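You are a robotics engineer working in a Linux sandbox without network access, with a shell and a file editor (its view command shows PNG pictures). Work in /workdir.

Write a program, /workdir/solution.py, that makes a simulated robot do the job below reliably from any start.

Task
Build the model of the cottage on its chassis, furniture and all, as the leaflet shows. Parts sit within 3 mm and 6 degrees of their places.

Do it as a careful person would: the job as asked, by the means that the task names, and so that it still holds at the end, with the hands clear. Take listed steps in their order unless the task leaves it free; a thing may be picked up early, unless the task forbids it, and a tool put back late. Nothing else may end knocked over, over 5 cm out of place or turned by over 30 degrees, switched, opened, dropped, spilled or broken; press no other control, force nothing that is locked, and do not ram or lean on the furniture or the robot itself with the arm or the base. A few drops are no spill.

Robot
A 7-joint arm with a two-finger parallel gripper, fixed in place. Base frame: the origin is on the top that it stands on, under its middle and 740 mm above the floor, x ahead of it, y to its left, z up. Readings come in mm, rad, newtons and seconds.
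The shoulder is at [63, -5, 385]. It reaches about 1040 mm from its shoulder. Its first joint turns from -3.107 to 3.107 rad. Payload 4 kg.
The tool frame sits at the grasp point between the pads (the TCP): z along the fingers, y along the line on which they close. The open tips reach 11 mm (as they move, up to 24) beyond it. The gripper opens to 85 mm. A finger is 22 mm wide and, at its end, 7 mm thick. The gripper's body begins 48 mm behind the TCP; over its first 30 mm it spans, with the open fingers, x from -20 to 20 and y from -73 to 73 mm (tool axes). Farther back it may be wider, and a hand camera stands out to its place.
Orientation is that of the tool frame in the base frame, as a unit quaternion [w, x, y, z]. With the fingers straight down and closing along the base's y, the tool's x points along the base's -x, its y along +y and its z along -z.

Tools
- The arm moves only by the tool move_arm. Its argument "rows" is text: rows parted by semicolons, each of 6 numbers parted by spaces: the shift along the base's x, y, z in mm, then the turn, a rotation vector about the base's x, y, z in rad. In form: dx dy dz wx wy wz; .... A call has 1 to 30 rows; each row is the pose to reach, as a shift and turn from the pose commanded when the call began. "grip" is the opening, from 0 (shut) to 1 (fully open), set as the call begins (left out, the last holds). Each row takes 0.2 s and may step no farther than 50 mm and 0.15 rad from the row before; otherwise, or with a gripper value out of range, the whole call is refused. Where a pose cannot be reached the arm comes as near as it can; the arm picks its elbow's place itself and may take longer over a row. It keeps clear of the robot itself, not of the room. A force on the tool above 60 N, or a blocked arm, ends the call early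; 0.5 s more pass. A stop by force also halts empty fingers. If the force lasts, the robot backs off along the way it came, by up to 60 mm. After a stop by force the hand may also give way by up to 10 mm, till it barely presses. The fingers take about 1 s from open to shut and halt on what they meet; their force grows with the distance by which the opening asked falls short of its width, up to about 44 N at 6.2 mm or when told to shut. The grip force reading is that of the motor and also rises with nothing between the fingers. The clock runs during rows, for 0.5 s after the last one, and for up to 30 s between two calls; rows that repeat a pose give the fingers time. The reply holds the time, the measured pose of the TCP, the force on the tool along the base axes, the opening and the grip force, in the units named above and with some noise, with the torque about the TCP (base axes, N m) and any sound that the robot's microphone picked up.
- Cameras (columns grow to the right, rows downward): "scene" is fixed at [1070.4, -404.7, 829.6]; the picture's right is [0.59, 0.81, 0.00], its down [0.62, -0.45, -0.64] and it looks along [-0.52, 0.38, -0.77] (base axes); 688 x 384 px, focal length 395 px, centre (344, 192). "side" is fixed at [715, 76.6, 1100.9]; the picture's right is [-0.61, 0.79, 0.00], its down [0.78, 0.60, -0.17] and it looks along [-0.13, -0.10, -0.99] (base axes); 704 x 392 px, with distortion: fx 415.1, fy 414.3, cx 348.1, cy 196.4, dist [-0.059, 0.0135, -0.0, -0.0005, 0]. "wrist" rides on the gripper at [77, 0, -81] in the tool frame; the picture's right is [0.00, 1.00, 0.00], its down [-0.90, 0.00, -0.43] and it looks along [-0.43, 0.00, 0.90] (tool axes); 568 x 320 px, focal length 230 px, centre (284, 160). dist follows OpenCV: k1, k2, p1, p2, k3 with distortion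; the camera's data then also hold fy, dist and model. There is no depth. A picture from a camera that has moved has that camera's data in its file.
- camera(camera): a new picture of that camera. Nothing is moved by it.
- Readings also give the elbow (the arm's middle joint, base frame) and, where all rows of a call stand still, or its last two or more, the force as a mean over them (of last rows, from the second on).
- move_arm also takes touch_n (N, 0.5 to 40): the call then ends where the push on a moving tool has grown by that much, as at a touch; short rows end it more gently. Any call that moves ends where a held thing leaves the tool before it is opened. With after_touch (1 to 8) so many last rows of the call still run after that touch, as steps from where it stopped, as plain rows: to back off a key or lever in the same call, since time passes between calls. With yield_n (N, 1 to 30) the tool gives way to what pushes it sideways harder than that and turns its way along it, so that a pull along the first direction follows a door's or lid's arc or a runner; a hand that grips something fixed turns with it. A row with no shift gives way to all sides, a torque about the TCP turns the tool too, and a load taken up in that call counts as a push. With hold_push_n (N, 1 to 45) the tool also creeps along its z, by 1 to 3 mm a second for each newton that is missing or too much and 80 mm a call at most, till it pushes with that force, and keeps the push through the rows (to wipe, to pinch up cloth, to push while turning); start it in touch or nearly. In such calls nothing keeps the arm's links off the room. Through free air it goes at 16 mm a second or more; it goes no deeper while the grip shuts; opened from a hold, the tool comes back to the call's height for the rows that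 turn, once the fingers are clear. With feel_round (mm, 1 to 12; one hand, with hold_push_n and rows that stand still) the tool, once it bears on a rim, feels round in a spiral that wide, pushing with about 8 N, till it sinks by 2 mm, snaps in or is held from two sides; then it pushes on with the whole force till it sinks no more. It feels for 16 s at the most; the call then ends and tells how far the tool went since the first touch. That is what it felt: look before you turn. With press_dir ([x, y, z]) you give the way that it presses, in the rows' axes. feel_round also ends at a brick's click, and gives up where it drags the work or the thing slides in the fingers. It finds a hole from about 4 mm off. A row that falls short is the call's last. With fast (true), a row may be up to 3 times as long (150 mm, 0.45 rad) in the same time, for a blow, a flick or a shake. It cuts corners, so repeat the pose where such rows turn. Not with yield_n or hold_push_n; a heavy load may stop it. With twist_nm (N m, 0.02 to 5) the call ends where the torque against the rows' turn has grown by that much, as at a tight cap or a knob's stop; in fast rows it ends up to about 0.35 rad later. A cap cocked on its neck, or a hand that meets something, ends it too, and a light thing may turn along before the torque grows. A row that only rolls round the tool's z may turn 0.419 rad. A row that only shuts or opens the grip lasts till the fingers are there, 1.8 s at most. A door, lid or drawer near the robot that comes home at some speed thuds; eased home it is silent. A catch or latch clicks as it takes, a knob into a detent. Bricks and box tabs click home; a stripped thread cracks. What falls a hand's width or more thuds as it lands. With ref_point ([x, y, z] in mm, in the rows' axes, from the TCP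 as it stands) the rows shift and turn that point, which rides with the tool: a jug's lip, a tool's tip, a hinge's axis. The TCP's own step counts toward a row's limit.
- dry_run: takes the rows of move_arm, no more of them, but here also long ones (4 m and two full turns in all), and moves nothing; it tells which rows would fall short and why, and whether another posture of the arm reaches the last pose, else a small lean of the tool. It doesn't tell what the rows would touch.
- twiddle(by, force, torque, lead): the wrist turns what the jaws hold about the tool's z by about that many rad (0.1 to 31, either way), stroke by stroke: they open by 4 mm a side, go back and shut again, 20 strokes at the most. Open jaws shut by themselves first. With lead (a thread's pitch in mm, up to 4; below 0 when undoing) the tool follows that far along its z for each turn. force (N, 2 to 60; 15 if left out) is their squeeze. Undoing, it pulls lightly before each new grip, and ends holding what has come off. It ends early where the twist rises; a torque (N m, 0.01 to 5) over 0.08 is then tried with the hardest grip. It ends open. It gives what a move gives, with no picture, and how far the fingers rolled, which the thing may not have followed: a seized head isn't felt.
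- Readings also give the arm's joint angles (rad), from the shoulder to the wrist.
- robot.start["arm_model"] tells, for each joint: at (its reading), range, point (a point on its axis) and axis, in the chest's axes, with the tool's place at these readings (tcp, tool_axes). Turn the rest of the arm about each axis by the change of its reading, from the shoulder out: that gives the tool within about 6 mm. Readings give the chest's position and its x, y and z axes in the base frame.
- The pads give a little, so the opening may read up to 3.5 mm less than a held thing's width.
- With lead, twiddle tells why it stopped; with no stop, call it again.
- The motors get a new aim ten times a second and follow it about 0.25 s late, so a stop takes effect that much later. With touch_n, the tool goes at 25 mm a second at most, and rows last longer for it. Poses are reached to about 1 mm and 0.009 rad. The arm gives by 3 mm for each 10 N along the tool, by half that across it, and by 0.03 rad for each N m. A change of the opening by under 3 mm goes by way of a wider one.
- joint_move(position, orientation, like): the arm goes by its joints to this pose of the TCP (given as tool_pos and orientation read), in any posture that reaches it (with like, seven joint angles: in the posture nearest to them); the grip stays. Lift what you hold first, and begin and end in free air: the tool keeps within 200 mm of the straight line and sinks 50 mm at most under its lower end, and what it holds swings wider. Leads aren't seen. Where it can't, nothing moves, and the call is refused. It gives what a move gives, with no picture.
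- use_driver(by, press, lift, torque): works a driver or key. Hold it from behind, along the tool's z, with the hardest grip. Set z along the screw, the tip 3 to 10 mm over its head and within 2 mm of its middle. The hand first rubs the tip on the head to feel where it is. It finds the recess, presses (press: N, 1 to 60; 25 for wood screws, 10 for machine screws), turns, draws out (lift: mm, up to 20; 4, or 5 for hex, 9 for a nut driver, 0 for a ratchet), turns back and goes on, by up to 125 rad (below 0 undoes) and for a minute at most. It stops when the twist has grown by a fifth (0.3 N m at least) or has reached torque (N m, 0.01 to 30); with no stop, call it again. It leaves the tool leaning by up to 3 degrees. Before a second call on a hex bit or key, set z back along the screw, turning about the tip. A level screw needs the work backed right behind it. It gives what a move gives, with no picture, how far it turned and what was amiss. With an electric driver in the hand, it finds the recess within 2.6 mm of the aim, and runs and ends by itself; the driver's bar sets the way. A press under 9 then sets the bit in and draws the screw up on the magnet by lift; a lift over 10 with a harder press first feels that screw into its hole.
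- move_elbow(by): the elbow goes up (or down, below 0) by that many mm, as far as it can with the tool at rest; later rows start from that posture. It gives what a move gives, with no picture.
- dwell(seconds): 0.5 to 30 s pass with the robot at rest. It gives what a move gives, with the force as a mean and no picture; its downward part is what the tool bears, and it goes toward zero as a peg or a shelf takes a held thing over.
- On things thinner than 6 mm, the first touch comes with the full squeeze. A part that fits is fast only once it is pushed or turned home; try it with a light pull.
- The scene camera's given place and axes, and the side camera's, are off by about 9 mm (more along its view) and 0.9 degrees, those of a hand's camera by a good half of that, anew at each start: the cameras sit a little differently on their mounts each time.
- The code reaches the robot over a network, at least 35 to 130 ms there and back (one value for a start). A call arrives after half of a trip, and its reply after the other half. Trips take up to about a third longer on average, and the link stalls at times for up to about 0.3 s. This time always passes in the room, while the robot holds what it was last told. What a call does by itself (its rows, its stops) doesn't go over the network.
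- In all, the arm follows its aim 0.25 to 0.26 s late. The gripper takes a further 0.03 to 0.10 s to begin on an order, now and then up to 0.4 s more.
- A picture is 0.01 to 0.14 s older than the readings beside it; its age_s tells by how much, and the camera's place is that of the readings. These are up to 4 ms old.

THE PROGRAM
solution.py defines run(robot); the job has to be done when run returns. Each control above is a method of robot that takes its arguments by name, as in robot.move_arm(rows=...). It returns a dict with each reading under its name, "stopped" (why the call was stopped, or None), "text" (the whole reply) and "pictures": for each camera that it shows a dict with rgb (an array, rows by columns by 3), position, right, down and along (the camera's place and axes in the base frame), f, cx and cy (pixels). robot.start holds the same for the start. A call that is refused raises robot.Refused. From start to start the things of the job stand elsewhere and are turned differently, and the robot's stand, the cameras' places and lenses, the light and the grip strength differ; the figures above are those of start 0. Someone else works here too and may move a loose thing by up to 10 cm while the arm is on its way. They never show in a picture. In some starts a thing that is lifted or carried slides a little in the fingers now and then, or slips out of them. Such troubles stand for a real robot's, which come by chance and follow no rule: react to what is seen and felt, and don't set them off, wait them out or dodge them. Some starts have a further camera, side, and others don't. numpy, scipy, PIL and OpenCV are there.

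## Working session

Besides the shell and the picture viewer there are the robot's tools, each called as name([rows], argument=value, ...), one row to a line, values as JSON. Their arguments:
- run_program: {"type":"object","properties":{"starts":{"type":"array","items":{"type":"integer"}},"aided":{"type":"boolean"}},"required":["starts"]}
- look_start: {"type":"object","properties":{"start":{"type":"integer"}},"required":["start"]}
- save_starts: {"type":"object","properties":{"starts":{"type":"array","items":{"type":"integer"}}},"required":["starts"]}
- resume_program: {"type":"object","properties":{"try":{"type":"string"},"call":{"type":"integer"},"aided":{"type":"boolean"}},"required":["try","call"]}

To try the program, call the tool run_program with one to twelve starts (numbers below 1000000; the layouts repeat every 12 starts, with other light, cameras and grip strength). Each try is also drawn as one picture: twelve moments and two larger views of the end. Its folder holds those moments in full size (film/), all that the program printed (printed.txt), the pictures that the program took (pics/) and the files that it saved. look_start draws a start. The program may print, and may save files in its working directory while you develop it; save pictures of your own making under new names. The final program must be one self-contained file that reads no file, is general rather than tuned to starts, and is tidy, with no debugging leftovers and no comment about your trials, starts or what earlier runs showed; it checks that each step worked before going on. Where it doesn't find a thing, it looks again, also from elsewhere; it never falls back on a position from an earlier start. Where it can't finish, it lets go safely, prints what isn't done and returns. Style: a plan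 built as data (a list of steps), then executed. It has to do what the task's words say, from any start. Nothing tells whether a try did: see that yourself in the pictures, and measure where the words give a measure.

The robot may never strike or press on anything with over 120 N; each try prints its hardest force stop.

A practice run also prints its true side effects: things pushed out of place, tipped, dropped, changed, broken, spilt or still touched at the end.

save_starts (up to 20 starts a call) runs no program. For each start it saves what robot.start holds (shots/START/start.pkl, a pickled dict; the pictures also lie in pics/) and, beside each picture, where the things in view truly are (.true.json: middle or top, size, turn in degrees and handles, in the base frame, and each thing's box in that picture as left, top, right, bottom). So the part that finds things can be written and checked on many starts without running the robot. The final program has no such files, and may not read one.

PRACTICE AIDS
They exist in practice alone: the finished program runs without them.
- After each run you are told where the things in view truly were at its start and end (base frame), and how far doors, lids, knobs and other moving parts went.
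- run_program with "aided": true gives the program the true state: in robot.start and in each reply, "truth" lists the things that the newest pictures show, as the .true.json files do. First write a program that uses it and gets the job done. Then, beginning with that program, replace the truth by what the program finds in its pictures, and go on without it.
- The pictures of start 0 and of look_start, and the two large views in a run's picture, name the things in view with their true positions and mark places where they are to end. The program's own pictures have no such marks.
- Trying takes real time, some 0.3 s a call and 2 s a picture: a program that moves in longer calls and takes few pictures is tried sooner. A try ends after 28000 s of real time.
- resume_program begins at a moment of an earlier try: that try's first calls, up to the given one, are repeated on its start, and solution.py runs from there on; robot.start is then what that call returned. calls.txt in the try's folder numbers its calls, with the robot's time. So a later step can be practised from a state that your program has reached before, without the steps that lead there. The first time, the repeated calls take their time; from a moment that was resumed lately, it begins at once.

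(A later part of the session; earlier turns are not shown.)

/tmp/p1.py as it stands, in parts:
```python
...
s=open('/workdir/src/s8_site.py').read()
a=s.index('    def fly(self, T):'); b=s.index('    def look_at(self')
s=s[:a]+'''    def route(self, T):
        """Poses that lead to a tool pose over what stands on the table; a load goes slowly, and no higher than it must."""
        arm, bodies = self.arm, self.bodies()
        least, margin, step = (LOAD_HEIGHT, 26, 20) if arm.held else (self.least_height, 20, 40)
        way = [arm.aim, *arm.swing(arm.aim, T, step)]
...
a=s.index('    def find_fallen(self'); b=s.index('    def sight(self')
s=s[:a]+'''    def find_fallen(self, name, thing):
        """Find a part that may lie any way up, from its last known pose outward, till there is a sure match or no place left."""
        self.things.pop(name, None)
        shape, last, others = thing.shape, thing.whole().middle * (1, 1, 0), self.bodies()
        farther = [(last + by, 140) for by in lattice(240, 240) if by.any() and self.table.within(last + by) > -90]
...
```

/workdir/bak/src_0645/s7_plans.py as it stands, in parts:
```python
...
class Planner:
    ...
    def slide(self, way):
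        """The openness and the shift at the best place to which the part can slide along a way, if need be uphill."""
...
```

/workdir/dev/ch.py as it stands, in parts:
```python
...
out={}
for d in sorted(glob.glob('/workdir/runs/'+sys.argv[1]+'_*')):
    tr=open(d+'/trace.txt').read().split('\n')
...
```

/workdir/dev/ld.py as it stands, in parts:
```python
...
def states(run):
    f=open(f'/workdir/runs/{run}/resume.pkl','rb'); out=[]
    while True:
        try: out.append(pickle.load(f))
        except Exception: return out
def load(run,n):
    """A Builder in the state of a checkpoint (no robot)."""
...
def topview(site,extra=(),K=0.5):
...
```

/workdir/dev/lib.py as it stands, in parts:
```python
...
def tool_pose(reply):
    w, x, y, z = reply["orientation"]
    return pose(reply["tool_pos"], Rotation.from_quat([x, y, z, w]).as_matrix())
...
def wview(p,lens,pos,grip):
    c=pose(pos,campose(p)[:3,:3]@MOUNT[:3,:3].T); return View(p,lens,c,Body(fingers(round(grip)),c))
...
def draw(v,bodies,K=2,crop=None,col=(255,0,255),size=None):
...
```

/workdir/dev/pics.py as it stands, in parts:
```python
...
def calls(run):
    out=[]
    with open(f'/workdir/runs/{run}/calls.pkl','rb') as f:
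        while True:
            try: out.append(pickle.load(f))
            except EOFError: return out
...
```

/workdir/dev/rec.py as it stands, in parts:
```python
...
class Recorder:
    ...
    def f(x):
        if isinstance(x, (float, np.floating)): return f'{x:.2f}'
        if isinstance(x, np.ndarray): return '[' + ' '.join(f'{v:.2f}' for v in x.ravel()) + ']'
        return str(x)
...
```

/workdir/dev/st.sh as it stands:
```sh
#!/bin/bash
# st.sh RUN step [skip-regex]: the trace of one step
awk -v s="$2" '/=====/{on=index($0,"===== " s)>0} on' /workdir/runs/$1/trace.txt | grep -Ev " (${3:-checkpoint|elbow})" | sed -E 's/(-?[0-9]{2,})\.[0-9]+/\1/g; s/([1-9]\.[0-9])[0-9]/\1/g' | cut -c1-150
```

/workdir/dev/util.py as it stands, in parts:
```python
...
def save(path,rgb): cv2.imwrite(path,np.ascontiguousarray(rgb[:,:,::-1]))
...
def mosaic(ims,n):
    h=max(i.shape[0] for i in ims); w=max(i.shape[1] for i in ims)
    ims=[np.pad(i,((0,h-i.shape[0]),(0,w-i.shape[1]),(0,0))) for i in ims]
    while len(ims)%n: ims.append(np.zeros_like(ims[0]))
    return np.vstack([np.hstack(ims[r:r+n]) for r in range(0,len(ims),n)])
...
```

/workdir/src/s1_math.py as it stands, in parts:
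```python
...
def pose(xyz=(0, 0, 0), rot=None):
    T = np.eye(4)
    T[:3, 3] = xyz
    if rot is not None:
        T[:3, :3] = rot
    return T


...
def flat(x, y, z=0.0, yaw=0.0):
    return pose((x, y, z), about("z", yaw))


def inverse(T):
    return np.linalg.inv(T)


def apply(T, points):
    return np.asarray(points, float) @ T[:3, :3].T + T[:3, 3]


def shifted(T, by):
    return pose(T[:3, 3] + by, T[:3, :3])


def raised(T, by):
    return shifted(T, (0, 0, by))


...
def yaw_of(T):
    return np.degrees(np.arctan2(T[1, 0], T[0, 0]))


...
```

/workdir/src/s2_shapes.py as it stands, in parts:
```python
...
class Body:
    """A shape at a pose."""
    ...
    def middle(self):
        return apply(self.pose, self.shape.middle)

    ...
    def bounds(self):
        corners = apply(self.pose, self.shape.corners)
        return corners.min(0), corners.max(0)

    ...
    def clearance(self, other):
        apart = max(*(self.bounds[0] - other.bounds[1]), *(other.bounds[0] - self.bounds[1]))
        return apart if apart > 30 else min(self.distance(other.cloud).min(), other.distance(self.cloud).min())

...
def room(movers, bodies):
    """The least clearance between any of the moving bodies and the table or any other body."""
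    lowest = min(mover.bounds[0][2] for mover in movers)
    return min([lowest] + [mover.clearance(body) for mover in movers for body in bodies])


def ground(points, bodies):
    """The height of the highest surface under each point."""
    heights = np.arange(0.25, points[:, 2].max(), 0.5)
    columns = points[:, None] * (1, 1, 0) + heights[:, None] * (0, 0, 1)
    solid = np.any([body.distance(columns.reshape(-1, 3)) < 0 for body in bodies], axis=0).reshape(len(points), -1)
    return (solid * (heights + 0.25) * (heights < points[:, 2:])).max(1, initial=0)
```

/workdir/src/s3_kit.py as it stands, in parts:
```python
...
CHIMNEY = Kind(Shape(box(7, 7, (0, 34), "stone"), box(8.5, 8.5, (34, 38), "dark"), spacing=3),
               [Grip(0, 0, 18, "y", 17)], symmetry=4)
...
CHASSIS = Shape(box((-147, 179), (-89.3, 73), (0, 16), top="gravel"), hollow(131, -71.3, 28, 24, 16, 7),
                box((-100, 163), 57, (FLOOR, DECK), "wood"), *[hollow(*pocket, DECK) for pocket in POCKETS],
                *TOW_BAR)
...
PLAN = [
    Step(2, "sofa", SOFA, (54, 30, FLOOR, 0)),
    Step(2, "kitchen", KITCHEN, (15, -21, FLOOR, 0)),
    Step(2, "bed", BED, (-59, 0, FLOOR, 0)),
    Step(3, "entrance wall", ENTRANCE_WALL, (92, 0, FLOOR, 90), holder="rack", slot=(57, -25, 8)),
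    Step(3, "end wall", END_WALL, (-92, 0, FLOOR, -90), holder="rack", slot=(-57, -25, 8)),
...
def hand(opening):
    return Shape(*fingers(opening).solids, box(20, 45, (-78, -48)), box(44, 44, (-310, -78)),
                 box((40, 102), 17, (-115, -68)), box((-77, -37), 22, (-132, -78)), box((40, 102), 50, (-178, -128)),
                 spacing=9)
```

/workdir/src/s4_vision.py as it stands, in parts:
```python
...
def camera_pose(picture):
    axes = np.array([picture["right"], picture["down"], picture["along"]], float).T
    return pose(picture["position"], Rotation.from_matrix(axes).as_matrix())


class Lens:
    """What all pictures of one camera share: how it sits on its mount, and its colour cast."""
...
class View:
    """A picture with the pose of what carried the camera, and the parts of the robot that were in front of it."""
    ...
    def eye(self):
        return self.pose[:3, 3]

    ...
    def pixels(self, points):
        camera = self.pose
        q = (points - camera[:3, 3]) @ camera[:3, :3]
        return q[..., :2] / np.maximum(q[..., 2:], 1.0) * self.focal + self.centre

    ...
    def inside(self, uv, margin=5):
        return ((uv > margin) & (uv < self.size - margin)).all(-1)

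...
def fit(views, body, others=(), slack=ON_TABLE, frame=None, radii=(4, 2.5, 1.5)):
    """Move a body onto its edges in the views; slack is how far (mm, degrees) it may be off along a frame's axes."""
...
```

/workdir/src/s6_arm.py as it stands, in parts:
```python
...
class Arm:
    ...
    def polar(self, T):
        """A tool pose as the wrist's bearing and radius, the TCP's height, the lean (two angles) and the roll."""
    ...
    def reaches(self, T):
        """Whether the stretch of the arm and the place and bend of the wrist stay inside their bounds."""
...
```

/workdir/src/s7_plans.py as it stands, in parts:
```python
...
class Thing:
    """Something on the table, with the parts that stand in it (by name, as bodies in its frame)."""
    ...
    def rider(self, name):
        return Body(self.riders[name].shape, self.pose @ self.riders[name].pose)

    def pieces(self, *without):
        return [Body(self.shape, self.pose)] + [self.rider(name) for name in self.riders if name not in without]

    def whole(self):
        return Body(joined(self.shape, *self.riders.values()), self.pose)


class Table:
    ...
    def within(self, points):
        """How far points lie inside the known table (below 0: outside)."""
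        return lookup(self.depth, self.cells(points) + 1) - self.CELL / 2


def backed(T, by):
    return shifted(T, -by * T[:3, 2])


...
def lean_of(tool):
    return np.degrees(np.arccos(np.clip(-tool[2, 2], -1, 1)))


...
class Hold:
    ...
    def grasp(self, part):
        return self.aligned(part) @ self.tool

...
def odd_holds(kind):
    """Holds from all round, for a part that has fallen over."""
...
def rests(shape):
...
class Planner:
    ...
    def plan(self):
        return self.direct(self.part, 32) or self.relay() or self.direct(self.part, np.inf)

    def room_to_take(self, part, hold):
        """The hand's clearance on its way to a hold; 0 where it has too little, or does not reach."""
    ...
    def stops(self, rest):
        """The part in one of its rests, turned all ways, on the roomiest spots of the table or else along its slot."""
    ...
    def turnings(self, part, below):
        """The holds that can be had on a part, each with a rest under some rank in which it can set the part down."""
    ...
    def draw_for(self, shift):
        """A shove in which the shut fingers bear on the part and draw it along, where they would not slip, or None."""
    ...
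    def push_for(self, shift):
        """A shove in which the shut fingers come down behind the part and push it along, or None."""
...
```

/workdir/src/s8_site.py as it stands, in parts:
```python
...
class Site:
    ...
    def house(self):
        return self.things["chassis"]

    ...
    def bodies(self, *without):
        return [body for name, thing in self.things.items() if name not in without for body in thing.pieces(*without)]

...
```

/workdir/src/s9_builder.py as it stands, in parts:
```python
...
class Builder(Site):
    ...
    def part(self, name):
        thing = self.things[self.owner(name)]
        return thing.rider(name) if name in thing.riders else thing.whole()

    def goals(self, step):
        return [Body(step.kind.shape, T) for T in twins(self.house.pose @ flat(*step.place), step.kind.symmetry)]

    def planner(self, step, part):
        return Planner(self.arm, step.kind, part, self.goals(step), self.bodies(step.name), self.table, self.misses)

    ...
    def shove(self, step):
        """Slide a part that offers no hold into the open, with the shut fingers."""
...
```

View /tmp/a.png

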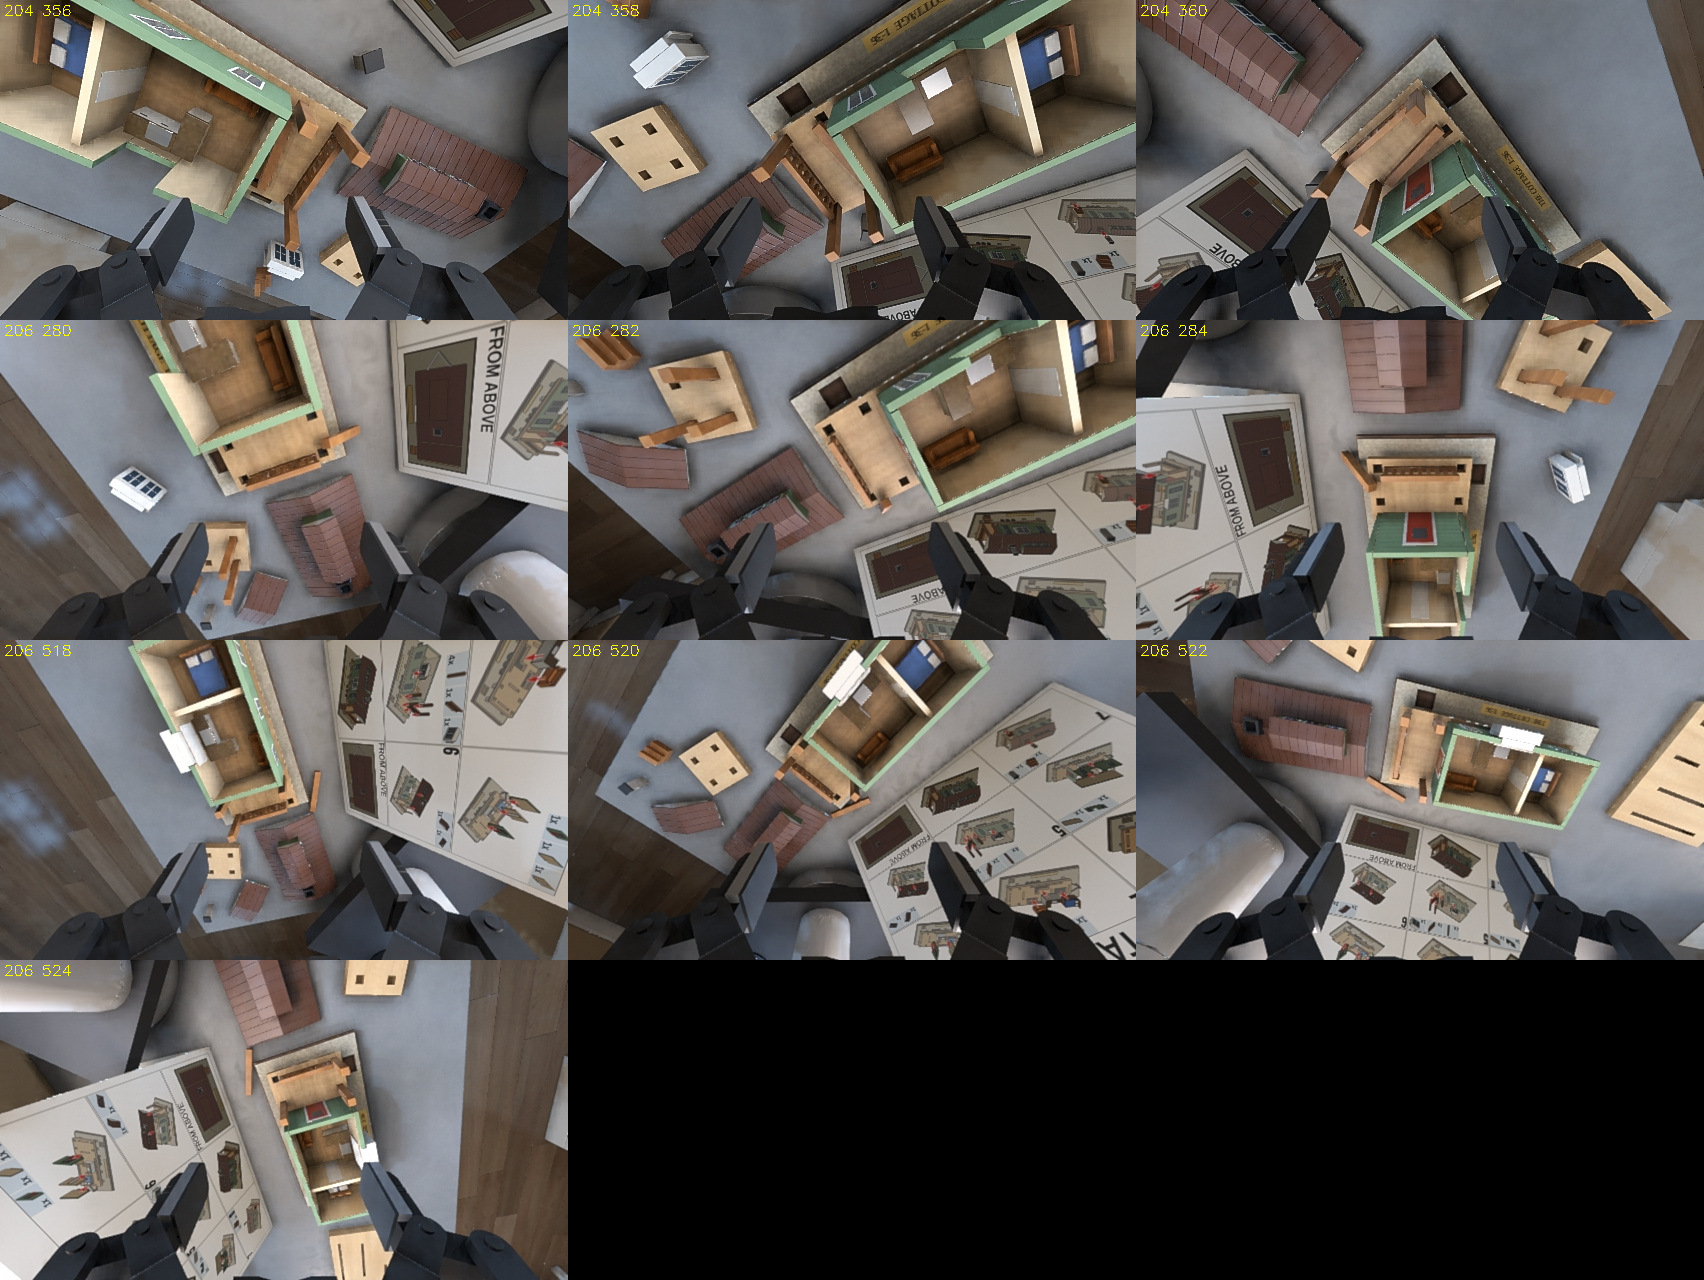

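```bash
cd /workdir && cat > /tmp/t.py <<'E'
exec(open('/workdir/dev/ld.py').read())
for run,n in (('029_start204',360),('029_start204',405),('029_start206',524)):
    site,step,st=load(run,n); part=site.part(step.name); pl=site.planner(step,part); H=site.house.pose
    print(run,step.name,apply(inverse(H),part.middle),part.pose[:3,2]@H[:3,:3],'shoulder',apply(inverse(H),site.arm.shoulder))
    print(' clear',[round(part.clearance(b),1) for b in pl.bodies if part.clearance(b)<15])
    headings = [flat(*part.middle[:2], 0, yaw_of(pl.goals[0].pose) + yaw) for yaw in range(0, 360, 8)]
    slides = sorted([slide for T in headings for slide in pl.slides(T[:3,0])[:3]], key=lambda slide: -slide[0])
    print(' slides',len(slides),[(round(o,2),(s@H[:3,:3]).round().tolist()) for o,s in slides[:40:4]])
    ok=[(i,(s@H[:3,:3]).round().tolist(),bool(d),bool(next(pl.turnings(Body(part.shape, shifted(part.pose, s)), 3), None))) for i,(o,s) in enumerate(slides) if (d:=pl.draw_for(s)) or pl.push_for(s)]
    print(' ok',ok[:20])
E
time python /tmp/t.py
```

```text
029_start204 window [ 208.92 -160.09   18.85] [0. 0. 1.] shoulder [380.15 195.63 384.8 ]
 clear []
 slides 96 [(np.float64(1.92), [-60.0, 4.0, 0.0]), (np.float64(1.9), [-38.0, 14.0, 0.0]), (np.float64(1.88), [-60.0, -4.0, 0.0]), (np.float64(1.87), [-113.0, -41.0, 0.0]), (np.float64(1.86), [-98.0, -21.0, 0.0]), (np.float64(1.85), [-56.0, 21.0, 0.0]), (np.float64(1.84), [-32.0, 24.0, 0.0]), (np.float64(1.83), [-18.0, 9.0, 0.0]), (np.float64(1.82), [110.0, -49.0, 0.0]), (np.float64(1.79), [-5.0, 19.0, 0.0])]
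 ok [(0, [-60.0, 4.0, 0.0], True, True), (1, [-80.0, 6.0, 0.0], True, True), (2, [-59.0, 12.0, 0.0], True, True), (3, [-80.0, -6.0, 0.0], True, True), (4, [-38.0, 14.0, 0.0], True, True), (5, [-39.0, 8.0, 0.0], True, True), (6, [-100.0, -7.0, 0.0], True, True), (7, [-100.0, 7.0, 0.0], True, True), (8, [-60.0, -4.0, 0.0], True, True), (9, [-35.0, 19.0, 0.0], True, True), (10, [-117.0, -25.0, 0.0], True, True), (11, [-106.0, -56.0, 0.0], True, True), (12, [-113.0, -41.0, 0.0], True, True), (13, [102.0, -64.0, 0.0], True, True), (14, [-97.0, -71.0, 0.0], True, True), (15, [-78.0, 17.0, 0.0], True, True), (16, [-98.0, -21.0, 0.0], True, True), (17, [-137.0, -29.0, 0.0], True, True), (18, [-132.0, -48.0, 0.0], True, True), (19, [-124.0, -66.0, 0.0], True, True)]
029_start204 porch roof [ 433.74 -137.25   14.25] [0. 0. 1.] shoulder [380.16 195.25 384.8 ]
 clear []
 slides 51 [(np.float64(1.97), [20.0, -3.0, 0.0]), (np.float64(1.97), [20.0, 3.0, 0.0]), (np.float64(1.96), [15.0, 13.0, 0.0]), (np.float64(1.95), [27.0, 30.0, 0.0]), (np.float64(1.93), [3.0, 20.0, 0.0]), (np.float64(1.91), [-10.0, -17.0, 0.0]), (np.float64(1.9), [-12.0, -16.0, 0.0]), (np.float64(1.88), [1.0, 40.0, 0.0]), (np.float64(1.86), [-12.0, 16.0, 0.0]), (np.float64(1.85), [-14.0, 14.0, 0.0])]
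 ok [(0, [20.0, -3.0, 0.0], True, True), (1, [19.0, -6.0, 0.0], True, True), (2, [20.0, -0.0, 0.0], True, True), (3, [18.0, -8.0, 0.0], True, True), (4, [20.0, 3.0, 0.0], True, True), (5, [19.0, 6.0, 0.0], True, True), (6, [18.0, 8.0, 0.0], True, True), (7, [17.0, 11.0, 0.0], True, True), (8, [15.0, 13.0, 0.0], True, True), (9, [31.0, 26.0, 0.0], True, True), (10, [13.0, 15.0, 0.0], True, True), (11, [11.0, 17.0, 0.0], True, True), (12, [27.0, 30.0, 0.0], True, True), (13, [9.0, 18.0, 0.0], True, True), (14, [6.0, 19.0, 0.0], True, True), (15, [22.0, 33.0, 0.0], True, True), (16, [3.0, 20.0, 0.0], True, True), (17, [1.0, 20.0, 0.0], True, True), (18, [18.0, 36.0, 0.0], True, True), (19, [-2.0, 20.0, 0.0], True, True)]
029_start206 porch roof [ 387.48 -128.78   14.25] [0. 0. 1.] shoulder [344.8  186.85 384.9 ]
 clear [np.float64(13.1)]
 slides 78 [(np.float64(1.93), [37.0, -16.0, 0.0]), (np.float64(1.91), [19.0, 6.0, 0.0]), (np.float64(1.9), [18.0, -8.0, 0.0]), (np.float64(1.89), [15.0, 13.0, 0.0]), (np.float64(1.88), [13.0, -15.0, 0.0]), (np.float64(1.87), [9.0, 18.0, 0.0]), (np.float64(1.85), [3.0, 20.0, 0.0]), (np.float64(1.84), [-2.0, 20.0, 0.0]), (np.float64(1.84), [-10.0, 17.0, 0.0]), (np.float64(1.82), [27.0, 30.0, 4.0])]
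 ok [(0, [37.0, -16.0, 0.0], True, True), (1, [20.0, -0.0, 0.0], True, True), (2, [20.0, 3.0, 0.0], True, True), (3, [34.0, -21.0, 0.0], True, True), (4, [19.0, 6.0, 0.0], True, True), (5, [20.0, -3.0, 0.0], True, True), (6, [18.0, 8.0, 0.0], True, True), (7, [19.0, -6.0, 0.0], True, True), (8, [18.0, -8.0, 0.0], True, True), (9, [17.0, 11.0, 0.0], True, True), (10, [17.0, -11.0, 0.0], True, True), (11, [31.0, -26.0, 0.0], True, True), (12, [15.0, 13.0, 0.0], True, True), (13, [15.0, -13.0, 0.0], True, True), (14, [37.0, 16.0, 0.0], True, True), (15, [13.0, 15.0, 0.0], False, True), (16, [13.0, -15.0, 0.0], True, True), (17, [11.0, 17.0, 0.0], True, True), (18, [27.0, -30.0, 0.0], True, True), (19, [11.0, -17.0, 0.0], True, True)]
real	0m7.397s
user	0m7.332s
sys	0m0.052s
```

```bash
cd /workdir && sed -i "s#glob.glob('/workdir/runs/'+sys.argv\[1\]+'_\*')#glob.glob('/workdir/runs/'+sys.argv[1]+'_*')#" dev/ch.py && python dev/ch.py '02[89]' >/dev/null; cat > dev/ch3.py <<'E'
exec(open('/workdir/dev/lib.py').read())
out=pickle.load(open('/workdir/dev/ch.pkl','rb')); S={s.name:s for s in PLAN}
NAMES={'model sofa':'sofa','model kitchen':'kitchen','model bed':'bed','partition wall':'partition','porch railing':'railing'}
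E=collections.defaultdict(list)
for s,o in out.items():
    st=o['states'][-1]; T,riders,_=st['things']['chassis']
    house=Thing(CHASSIS,T,1,{m:Body(S[m].kind.shape,P) for m,P in riders.items()})
    house.riders['chimney']=Body(CHIMNEY.shape,flat(*S['chimney'].place))
    lens=Lens(st['mount']); lens.cast=st['cast']
    ns=sorted(o['pics'])[-2:]
    V=[wview(q['p'],lens,q['pos'],q['grip']) for q in (o['pics'][n] for n in ns)]
    tr={NAMES.get(t['name'],t['name']):t for t in o['pics'][ns[-1]]['truth']}
    R=T[:3,:3]
    org=np.mean([np.array(tr[k]['centre'])@R-np.r_[p,0] for k,p in [('model chassis',(15,-8))]+[(k,S[k].place[:2]) for k in('sofa','bed','partition','railing')]],0)
    true=(np.array(tr['main roof']['centre'])@R-org)[:2]
    r={}
    for tag,views in (('both',V),('side',V[1:])):
        base=fit(views,Body(CHASSIS,T),house.pieces()[1:],frame=pose(house.whole().middle))
        roof=house.rider('main roof'); f=fit(views,roof,house.pieces('main roof'),(3,3,0,0,0,1),frame=pose(roof.middle))
        r[tag]=(inverse(base.pose)@f.pose)[:2,3]-true
        if tag=='both': r['base']=(base.pose[:3,3]@R-org)[:2]; r['roof']=(f.pose[:3,3]@R-org)[:2]-true; info=(round(base.share,2),base.count,round(f.share,2),f.count)
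    print(s,true,{k:v.round(1).tolist() for k,v in r.items()},info)
    for k,v in r.items(): E[k].append(v)
for k,v in E.items(): print(k,np.mean(v,0),np.std(v,0))
E
python dev/ch3.py; for f in runs/02[89]*/; do dev/st.sh $(basename $f) "porch roof" | grep sits | tail -1 | cut -d']' -f2 | cut -c1-40; done | paste - - -
```

```text
192 [ 2.03 -1.93] {'both': [1.3, 0.5], 'base': [-1.8, -0.2], 'roof': [-0.4, 0.3], 'side': [-0.3, 0.3]} (np.float64(0.82), 114, np.float64(0.54), 266)
193 [ 0.77 -0.27] {'both': [-0.3, 0.1], 'base': [0.2, 0.8], 'roof': [-0.1, 0.9], 'side': [-0.5, 0.6]} (np.float64(0.75), 513, np.float64(0.63), 340)
195 [-0.03  0.01] {'both': [1.8, 0.6], 'base': [-0.5, -0.2], 'roof': [1.3, 0.3], 'side': [2.0, 0.4]} (np.float64(0.57), 7, np.float64(0.54), 310)
196 [ 1.01 -0.15] {'both': [1.6, 0.2], 'base': [-1.3, 0.2], 'roof': [0.3, 0.4], 'side': [1.9, 0.3]} (np.float64(0.86), 178, np.float64(0.52), 429)
197 [ 0.98 -0.69] {'both': [2.0, -0.2], 'base': [-2.0, 0.4], 'roof': [0.0, 0.3], 'side': [1.5, 0.0]} (np.float64(0.88), 159, np.float64(0.58), 436)
198 [ 0.23 -0.1 ] {'both': [0.1, -0.2], 'base': [0.1, 0.1], 'roof': [0.2, -0.1], 'side': [-0.0, 0.7]} (np.float64(0.72), 427, np.float64(0.51), 355)
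199 [-0.49 -1.24] {'both': [2.7, 0.6], 'base': [-1.9, -0.4], 'roof': [0.8, 0.2], 'side': [3.0, 0.6]} (np.float64(0.89), 157, np.float64(0.52), 417)
200 [0.03 0.39] {'both': [0.4, -0.1], 'base': [-0.1, 0.8], 'roof': [0.3, 0.7], 'side': [0.1, -0.3]} (np.float64(0.43), 262, np.float64(0.46), 293)
201 [-0.38 -0.06] {'both': [-0.5, -1.3], 'base': [0.1, 0.2], 'roof': [-0.4, -1.1], 'side': [-0.8, -1.8]} (np.float64(0.65), 221, np.float64(0.57), 314)
202 [ 0.22 -0.44] {'both': [1.9, -0.0], 'base': [-2.0, -0.3], 'roof': [-0.0, -0.4], 'side': [1.1, 0.2]} (np.float64(0.88), 159, np.float64(0.4), 429)
203 [ 1.01 -3.03] {'both': [-0.7, 1.2], 'base': [-0.1, -0.0], 'roof': [-0.8, 1.2], 'side': [-0.7, 1.9]} (np.float64(0.75), 431, np.float64(0.53), 364)
204 [ 0.06 -0.75] {'both': [0.0, 0.9], 'base': [-0.5, -0.2], 'roof': [-0.5, 0.7], 'side': [2.1, 0.9]} (np.float64(0.0), 0, np.float64(0.61), 311)
205 [3.18 0.11] {'both': [-1.3, 0.4], 'base': [0.1, 0.1], 'roof': [-1.2, 0.5], 'side': [-1.3, 1.0]} (np.float64(0.79), 514, np.float64(0.47), 361)
206 [0.54 0.11] {'both': [0.3, 0.5], 'base': [0.4, 0.3], 'roof': [0.7, 0.8], 'side': [0.4, 1.3]} (np.float64(0.75), 422, np.float64(0.51), 364)
207 [-1.    1.01] {'both': [2.0, 0.2], 'base': [-0.4, 0.4], 'roof': [1.5, 0.6], 'side': [2.2, 0.1]} (np.float64(0.0), 0, np.float64(0.55), 312)
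208 [0.83 0.06] {'both': [1.1, 0.5], 'base': [-2.0, 0.2], 'roof': [-0.8, 0.7], 'side': [1.0, 0.4]} (np.float64(0.89), 169, np.float64(0.54), 430)
209 [-0.02  1.  ] {'both': [2.8, -0.4], 'base': [-2.2, -0.1], 'roof': [0.6, -0.5], 'side': [3.3, 0.1]} (np.float64(0.88), 158, np.float64(0.4), 418)
210 [0.72 0.98] {'both': [1.8, 0.5], 'base': [-1.8, 0.1], 'roof': [0.1, 0.6], 'side': [2.3, -0.2]} (np.float64(0.81), 340, np.float64(0.51), 324)
211 [0.51 0.16] {'both': [2.3, -0.1], 'base': [-2.0, 0.6], 'roof': [0.3, 0.5], 'side': [2.3, -0.3]} (np.float64(0.86), 156, np.float64(0.46), 417)
212 [0.04 1.43] {'both': [2.2, -0.8], 'base': [-1.7, 0.4], 'roof': [0.5, -0.4], 'side': [1.6, -1.4]} (np.float64(0.67), 226, np.float64(0.54), 290)
213 [-0.64  0.75] {'both': [1.3, 0.2], 'base': [-1.3, 0.4], 'roof': [0.0, 0.6], 'side': [0.9, -0.1]} (np.float64(0.46), 209, np.float64(0.45), 282)
214 [-0.01  0.12] {'both': [2.3, 0.1], 'base': [-2.2, 0.2], 'roof': [0.1, 0.3], 'side': [2.0, -0.4]} (np.float64(0.86), 170, np.float64(0.5), 426)
215 [0.   0.99] {'both': [-0.2, 0.2], 'base': [-0.0, 0.3], 'roof': [-0.2, 0.5], 'side': [1.6, -0.1]} (np.float64(0.71), 391, np.float64(0.53), 352)
both [1.09 0.15] [1.17 0.53]
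base [-0.99  0.18] [0.92 0.32]
roof [0.1  0.33] [0.63 0.51]
side [1.12 0.19] [1.26 0.78]
 193 [0.20 1.1 1.6 0.27 0.25 0.24	 162 [-0.13 0.70 1.3 0.07 -0.75 0.30	 191 [0.30 0.07 0.39 0.42 -0.18 -0.10
 193 [0.52 -0.03 1.0 -0.50 0.13 -0.81	 187 [-0.42 -0.47 1.0 0.59 -0.13 -0.40	 192 [-0.10 0.72 0.80 -0.71 0.12 -0.19
 192 [0.34 0.80 1.5 -0.02 1.2 -0.06	 192 [0.51 0.13 0.99 -0.73 0.21 -0.37	 194 [0.99 0.33 1.2 -0.30 -0.28 -0.07
 192 [0.73 1.2 0.82 -0.39 -0.51 -0.13	 164 [-0.78 -0.26 0.32 0.48 0.32 -0.21	 191 [-0.18 0.36 2.0 -0.02 -0.08 -0.14
 333 [0.16 0.31 1.9 -0.30 1.2 0.35	 191 [-0.14 0.09 1.0 0.36 0.43 -0.36	 194 [0.10 0.61 1.0 0.00 -0.01 0.14
 192 [0.70 0.96 0.36 -0.82 -0.06 -0.48	 177 [-0.45 0.01 0.08 1.2 -0.06 -0.26	 198 [0.45 0.35 0.86 0.06 0.86 0.22
 194 [-0.34 0.41 1.6 0.10 1.0 0.02	 193 [0.00 0.38 1.1 0.09 0.04 0.13	 198 [-0.33 0.38 -1.1 1.0 0.12 -0.13
 191 [-0.11 0.31 1.6 -0.68 0.91 0.08	 162 [0.29 0.20 1.3 0.16 0.11 0.05	
```

```bash
cd /workdir && cat > /tmp/t.py <<'E'
exec(open('/workdir/dev/ld.py').read())
S={s.name:s for s in PLAN}
for run,n,name in (('029_start204',360,'post 4'),('029_start204',405,'post 4'),('029_start206',524,'post 1')):
    site,step,st=load(run,n); step=S[name]; part=site.part(step.name); pl=site.planner(step,part); H=site.house.pose
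    print(run,step.name,apply(inverse(H),part.middle),part.pose[:3,2]@H[:3,:3],'shoulder',apply(inverse(H),site.arm.shoulder))
    print(' clear',[round(part.clearance(b),1) for b in pl.bodies if part.clearance(b)<15])
    headings = [flat(*part.middle[:2], 0, yaw_of(pl.goals[0].pose) + yaw) for yaw in range(0, 360, 8)]
    slides = sorted([slide for T in headings for slide in pl.slides(T[:3,0])[:3]], key=lambda slide: -slide[0])
    print(' slides',len(slides),[(float(round(o,2)),(s@H[:3,:3]).round().tolist()) for o,s in slides[:40:4]])
    ok=[(i,(s@H[:3,:3]).round().tolist(),bool(d),bool(next(pl.turnings(Body(part.shape, shifted(part.pose, s)), 3), None))) for i,(o,s) in enumerate(slides) if (d:=pl.draw_for(s)) or pl.push_for(s)]
    print(' ok',ok[:10])
E
time python /tmp/t.py
```

```text
029_start204 post 4 [111.55  -6.07  51.  ] [-0.15  0.99  0.  ] shoulder [380.15 195.63 384.8 ]
 clear [np.float64(-0.0), np.float64(5.6), np.float64(12.5), np.float64(7.0)]
 slides 25 [(1.81, [6.0, -180.0, 0.0]), (1.57, [28.0, -158.0, 0.0]), (1.28, [11.0, -17.0, 0.0]), (1.2, [15.0, -13.0, 0.0]), (1.03, [19.0, -6.0, 0.0]), (0.99, [20.0, -0.0, 0.0]), (0.33, [-2.0, -20.0, 0.0])]
 ok []
029_start204 post 4 [111.45  -6.23  51.  ] [-0.15  0.99 -0.  ] shoulder [380.16 195.25 384.8 ]
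 clear [np.float64(-0.0), np.float64(5.5), np.float64(12.6), np.float64(7.2)]
 slides 25 [(1.81, [6.0, -180.0, 0.0]), (1.66, [28.0, -158.0, 0.0]), (1.45, [37.0, -114.0, 0.0]), (1.2, [15.0, -13.0, 0.0]), (1.04, [19.0, -6.0, 0.0]), (0.99, [20.0, -0.0, 0.0]), (0.33, [-2.0, -20.0, 0.0])]
 ok []
029_start206 post 1 [166.62  88.99   5.  ] [ 0.93 -0.37 -0.  ] shoulder [344.8  186.85 384.9 ]
 clear [np.float64(4.6), np.float64(2.4)]
 slides 19 [(1.67, [-53.0, 28.0, 0.0]), (1.64, [6.0, 19.0, 0.0]), (1.63, [9.0, 18.0, 0.0]), (1.61, [-35.0, 19.0, 0.0]), (1.56, [-38.0, 14.0, 0.0])]
 ok []
real	0m29.944s
user	0m29.869s
sys	0m0.048s
```

```bash
cd /workdir && cat > /tmp/t.py <<'E'
exec(open('/workdir/dev/ld.py').read())
S={s.name:s for s in PLAN}
site,step,st=load('029_start206',524); step=S['post 1']; part=site.part(step.name); pl=site.planner(step,part); H=site.house.pose; arm=site.arm
names=[n+':'+m for n,t in site.things.items() if n!=step.name for m in ['']+list(t.riders)]
rows=[]
for hold in odd_holds(step.kind):
    g=hold.grasp(part)
    if lean_of(g)<70:
        cl=[min(Body(hand(hold.wide),backed(g,by)).clearance(b) for by in (0,25,70)) for b in pl.bodies]
        fl=room([Body(hand(hold.wide),g)],[])
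        if fl>1.8: rows.append((round(lean_of(g)),np.sign(g[:3,2]@H[:3,0]),np.sign(g[2,0]),bool(arm.reaches(g)),bool(arm.reaches(backed(g,70))),round(min(cl),1),names[np.argmin(cl)],round(arm.polar(g)[1]),round(pl.room_to_take(part,hold),1)))
best={}
for r in rows:
    if r[:3] not in best or r[5]>best[r[:3]][5]: best[r[:3]]=r
for r in sorted(best.values()): print(*r)
print(arm.hand,len(list(pl.turnings(part,3))),[len(pl.stops(r)) for r in pl.rests])
save('/tmp/a.png',topview(site,K=0.8))
E
time python /tmp/t.py
```

```text
0 -1.0 -1.0 False False -2.4 chassis: 186 0
0 -1.0 1.0 False False -2.4 chassis: 186 0
15 -1.0 -1.0 False False -1.0 chassis: 158 0
15 -1.0 1.0 False False -1.0 chassis: 158 0
15 1.0 -1.0 False True -4.4 chassis: 245 0
15 1.0 1.0 False True -4.4 chassis: 245 0
30 -1.0 -1.0 False False -5.9 main roof: 171 0
30 -1.0 1.0 False False 0.6 main roof: 172 0
30 1.0 -1.0 True True -1.4 chassis:long wall 363 0
30 1.0 1.0 True True -1.4 chassis:long wall 363 0
45 -1.0 -1.0 False False -15.4 main roof: 203 0
45 -1.0 1.0 False False -10.1 main roof: 178 0
45 1.0 -1.0 True True -2.8 chassis:long wall 403 0
45 1.0 1.0 True True -2.8 chassis:long wall 403 0
309.50008077543373 0 [96, 96, 96, 96, 96]
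real	0m3.448s
user	0m3.362s
sys	0m0.068s
```

View /tmp/a.png

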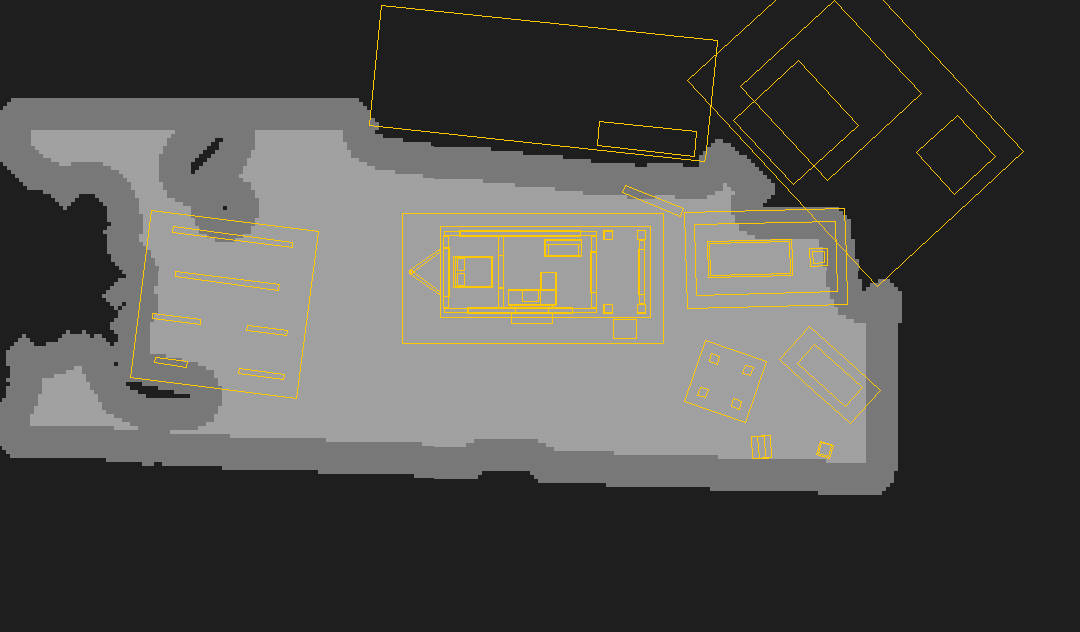

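```bash
cd /workdir && sed -n 1,34p src/s2_shapes.py; sed -n '/^class Body/,$p' src/s2_shapes.py; cat > /tmp/t.py <<'E'
exec(open('/workdir/dev/lib.py').read())
ims=[]
for d in sorted(glob.glob('/workdir/runs/029_*')):
    st=pickle.load(open(d+'/calls.pkl','rb'))[2]; T=tool_pose(st)
    for cam in ('scene',):
        p=st['pictures'][cam]; v=View(p,Lens(camera_pose(p)),np.eye(4),Body(hand(85),T)); b=Body(hand(85),T)
        c=v.pixels(apply(T,np.array([0,0,-130.])))
        if v.inside(c,30):
            K=v.focal/np.linalg.norm(v.eye-T[:3,3]); ims.append((K,draw(v,[],crop=b,size=520)))
save('/tmp/a.png',mosaic([im for _,im in sorted(ims,key=lambda x:-x[0])[:6]],3))
E
python /tmp/t.py
```

```text
# ---------------------------------------------------------------- shapes: unions of convex solids

class Solid:
    """A convex outline in (y, z), anticlockwise, drawn out along x; faces may have paints of their own."""

    def __init__(self, x, outline, paint, **faces):
        outline = np.array(outline, float)
        n = len(outline)
        self.corners = np.array([[end, y, z] for end in x for y, z in outline])
        along = unit(np.roll(outline, -1, 0) - outline)
        self.normals = np.vstack([np.c_[np.zeros(n), along[:, 1], -along[:, 0]], [[-1, 0, 0], [1, 0, 0]]])
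        self.offsets = np.r_[(self.normals[:n] * self.corners[:n]).sum(1), -x[0], x[1]]
        self.edges = [e for i in range(n) for e in ((i, (i + 1) % n), (n + i, n + (i + 1) % n), (i, n + i))]
        sides = {"top": (0, 0, 1), "front": (0, -1, 0), "back": (0, 1, 0)}
        self.paints = [next((faces[k] for k, d in sides.items() if k in faces and normal @ d > 0.7), paint)
                       for normal in self.normals]

    def moved(self, T):
        other = copy.copy(self)
        other.corners, other.normals = apply(T, self.corners), self.normals @ T[:3, :3].T
        other.offsets = self.offsets + other.normals @ T[:3, 3]
        return other


def box(x, y, z, paint="other", **faces):
    x, y = [(-v, v) if np.isscalar(v) else v for v in (x, y)]
    return Solid(x, [(y[0], z[0]), (y[1], z[0]), (y[1], z[1]), (y[0], z[1])], paint, **faces)


def gable(x, half, foot, eave, ridge):
    outline = [(-half, foot), (half, foot), (half, eave), (0, ridge), (-half, eave)]
    return Solid(x, outline, "other", top="tile")


class Body:
    """A shape at a pose."""
    shape: Shape
    pose: np.ndarray

    def middle(self):
        return apply(self.pose, self.shape.middle)

    def cloud(self):
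        return apply(self.pose, self.shape.cloud)

    def bounds(self):
        corners = apply(self.pose, self.shape.corners)
        return corners.min(0), corners.max(0)

    def local(self, points):
        return (points - self.pose[:3, 3]) @ self.pose[:3, :3]

    def distance(self, points):
        local = self.local(points)
        rough = functools.reduce(np.maximum, np.maximum(self.shape.low - local, local - self.shape.high).T)
        near = rough < 30
        rough[near] = self.shape.distance(local[near])
        return rough

    def clearance(self, other):
        apart = max(*(self.bounds[0] - other.bounds[1]), *(other.bounds[0] - self.bounds[1]))
        return apart if apart > 30 else min(self.distance(other.cloud).min(), other.distance(self.cloud).min())

    def hides(self, eye, points):
        """Which of the points this body hides from the eye."""
        reach = np.linalg.norm(points - eye, axis=1)
        rays, way = (points - eye) / reach[:, None], self.middle - eye
        hidden = (way @ way - (rays @ way) ** 2 < self.shape.radius ** 2) & (rays @ way - self.shape.radius < reach)
        if hidden.any():
            hidden[hidden] = self.shape.cast(self.local(eye), rays[hidden] @ self.pose[:3, :3])[0] < reach[hidden] - 0.7
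        return hidden


@functools.lru_cache(maxsize=8)
def joined(shape, *bodies):
    """A shape together with bodies that are placed in its frame, less the hollows that they fill."""
    kept = [solid for solid, pocket in zip(shape.solids, shape.pockets)
            if not pocket or all(body.distance(solid.corners).max() > 1 for body in bodies)]
    more = [solid.moved(body.pose) for body in bodies for solid in body.shape.solids]
    return Shape(*kept, *more, spacing=5) if more else shape


def room(movers, bodies):
    """The least clearance between any of the moving bodies and the table or any other body."""
    lowest = min(mover.bounds[0][2] for mover in movers)
    return min([lowest] + [mover.clearance(body) for mover in movers for body in bodies])


def ground(points, bodies):
    """The height of the highest surface under each point."""
    heights = np.arange(0.25, points[:, 2].max(), 0.5)
    columns = points[:, None] * (1, 1, 0) + heights[:, None] * (0, 0, 1)
    solid = np.any([body.distance(columns.reshape(-1, 3)) < 0 for body in bodies], axis=0).reshape(len(points), -1)
    return (solid * (heights + 0.25) * (heights < points[:, 2:])).max(1, initial=0)
```

View /tmp/a.png

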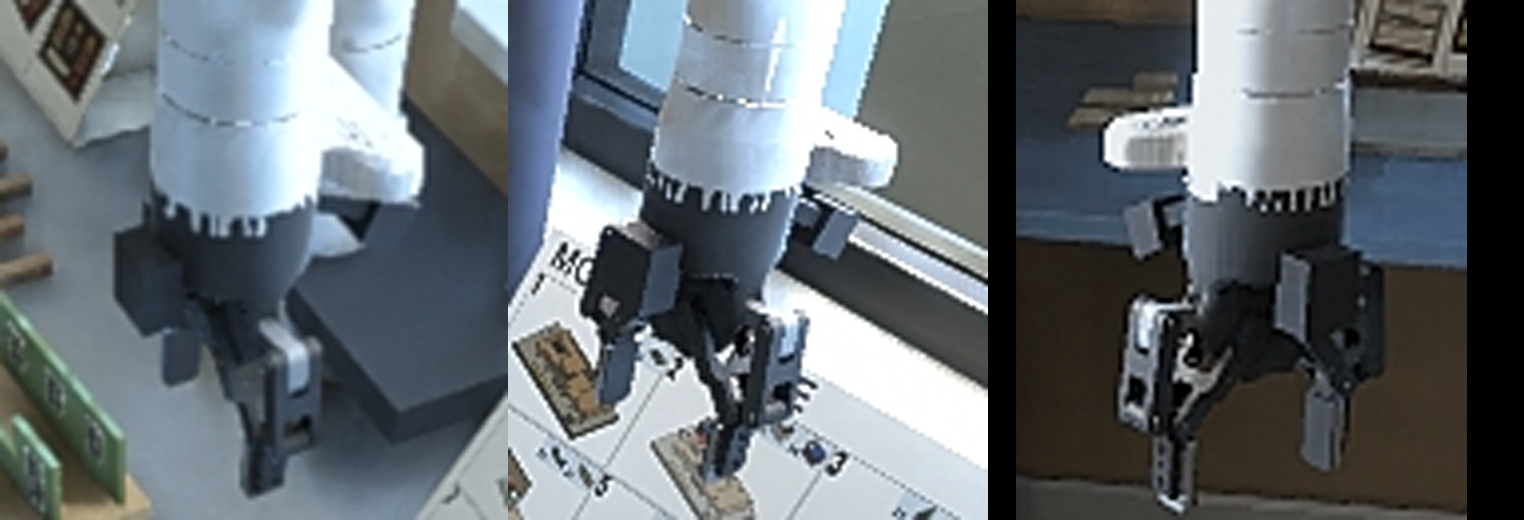

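```bash
cd /workdir && cat > dev/mc.py <<'E'
exec(open('/workdir/dev/ld.py').read())
# mc.py names seed count: share of random lying poses near the place/carry that can be brought on
S={s.name:s for s in PLAN}; rng=np.random.default_rng(int(sys.argv[2])); names=sys.argv[1].split(',')
def settle(shape,T,bodies):
    b=Body(shape,T); z=ground(np.array([np.r_[b.middle[:2],100]]),bodies)[0]
    b=Body(shape,raised(T,z-b.bounds[0][2])); return b if min(b.clearance(o) for o in bodies)>-0.6 else None
res=collections.Counter(); cache={}
for k in range(int(sys.argv[3])):
    name=names[k%len(names)]; run='029_start%d'%rng.integers(204,216); step=S[name]
    n=[s['n'] for s in states(run) if s['step']==name][0]
    site,_,_=cache.get((run,n)) or cache.setdefault((run,n),load(run,n)); H=site.house.pose; bodies=site.bodies(name); shape=step.kind.shape
    a,b=site.part(name).middle,apply(H,np.array(step.place[:3],float))
    while True:
        t=min(rng.uniform(0,1.3),1); p=a+(b-a)*t+rng.normal(0,45,3); rs=[r for r in rests(shape) if not r.wobbly and (r.rank or not step.holder)]
        part=settle(shape,flat(*p[:2],0,rng.uniform(0,360))@rs[rng.integers(len(rs))].pose,bodies)
        if part and site.table.within(part.middle)>0: break
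    if len(sys.argv)>4 and str(k) not in sys.argv[4].split(','): continue
    first=part; t0=time.process_time(); site.misses=[]; out='FAIL'; log=''
    for i in range(4):
        pl=site.planner(step,part)
        if pl.plan(): out='hold' if i==0 else 'shove'; break
        sh=pl.shove()
        if not sh: break
        log+=str((sh.shift@H[:3,:3]).round()[:2]); site.misses.append(flat(*part.middle[:2], 0, np.degrees(np.arctan2(*sh.shift[1::-1]))))
        T=shifted(part.pose,sh.shift); part=settle(shape,T,bodies) or Body(shape,T)
    res[name[:4],out]+=1
    if out=='FAIL' or len(sys.argv)>4: print(k,run[-3:],name,out,apply(inverse(H),first.middle).round(),(first.pose[:3,2]@H[:3,:3]).round(1),'r',round(np.linalg.norm((first.middle-site.arm.shoulder)[:2])),log,round(time.process_time()-t0),flush=True)
print(sorted(res.items()))
E
(timeout 280 python dev/mc.py "post 1,post 2,post 3,post 4" 1 80 > /tmp/m1.txt 2>&1 &  timeout 280 python dev/mc.py "chimney,steps,window" 2 75 > /tmp/m2.txt 2>&1; wait); cat /tmp/m1.txt /tmp/m2.txt
```

```text
7 207 post 4 FAIL [173.  45.  21.] [-0.1  1.   0. ] r 250  15
12 208 post 1 FAIL [ 253. -178.   23.] [1.  0.2 0. ] r 727  3
25 204 post 2 FAIL [134. -58.  21.] [-1.  -0.2  0. ] r 354  37
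28 206 post 1 FAIL [166.  40.  21.] [-1.  -0.1  0. ] r 232  18
34 213 post 3 FAIL [93. 71. 21.] [-1.   0.1  0. ] r 302 [34. 21.] 20
35 213 post 4 FAIL [137.  50.  51.] [-0.2 -1.   0. ] r 265  11
46 210 post 3 FAIL [115.  44.  21.] [-0.6  0.8  0. ] r 306  24
9 204 chimney FAIL [138. -20.  65.] [0. 0. 1.] r 325  9
21 205 chimney FAIL [130. -33.  65.] [0. 0. 1.] r 324  21
28 212 steps FAIL [127.   3.  58.] [0.3 0.9 0. ] r 326  20
33 212 chimney FAIL [127.  39.  65.] [0. 0. 1.] r 308  24
39 211 chimney FAIL [17. 21. 65.] [0. 0. 1.] r 416  11
51 209 chimney FAIL [132.  12.  65.] [0. 0. 1.] r 529  22
61 207 steps FAIL [121.  -7.  60.] [-1.  -0.1  0. ] r 325  15
63 207 chimney FAIL [113. -27.  65.] [0. 0. 1.] r 345  15
72 208 chimney FAIL [ 65. -14.  65.] [0. 0. 1.] r 478  17
[(('chim', 'FAIL'), 7), (('chim', 'hold'), 18), (('step', 'FAIL'), 2), (('step', 'hold'), 21), (('step', 'shove'), 2), (('wind', 'hold'), 25)]
```

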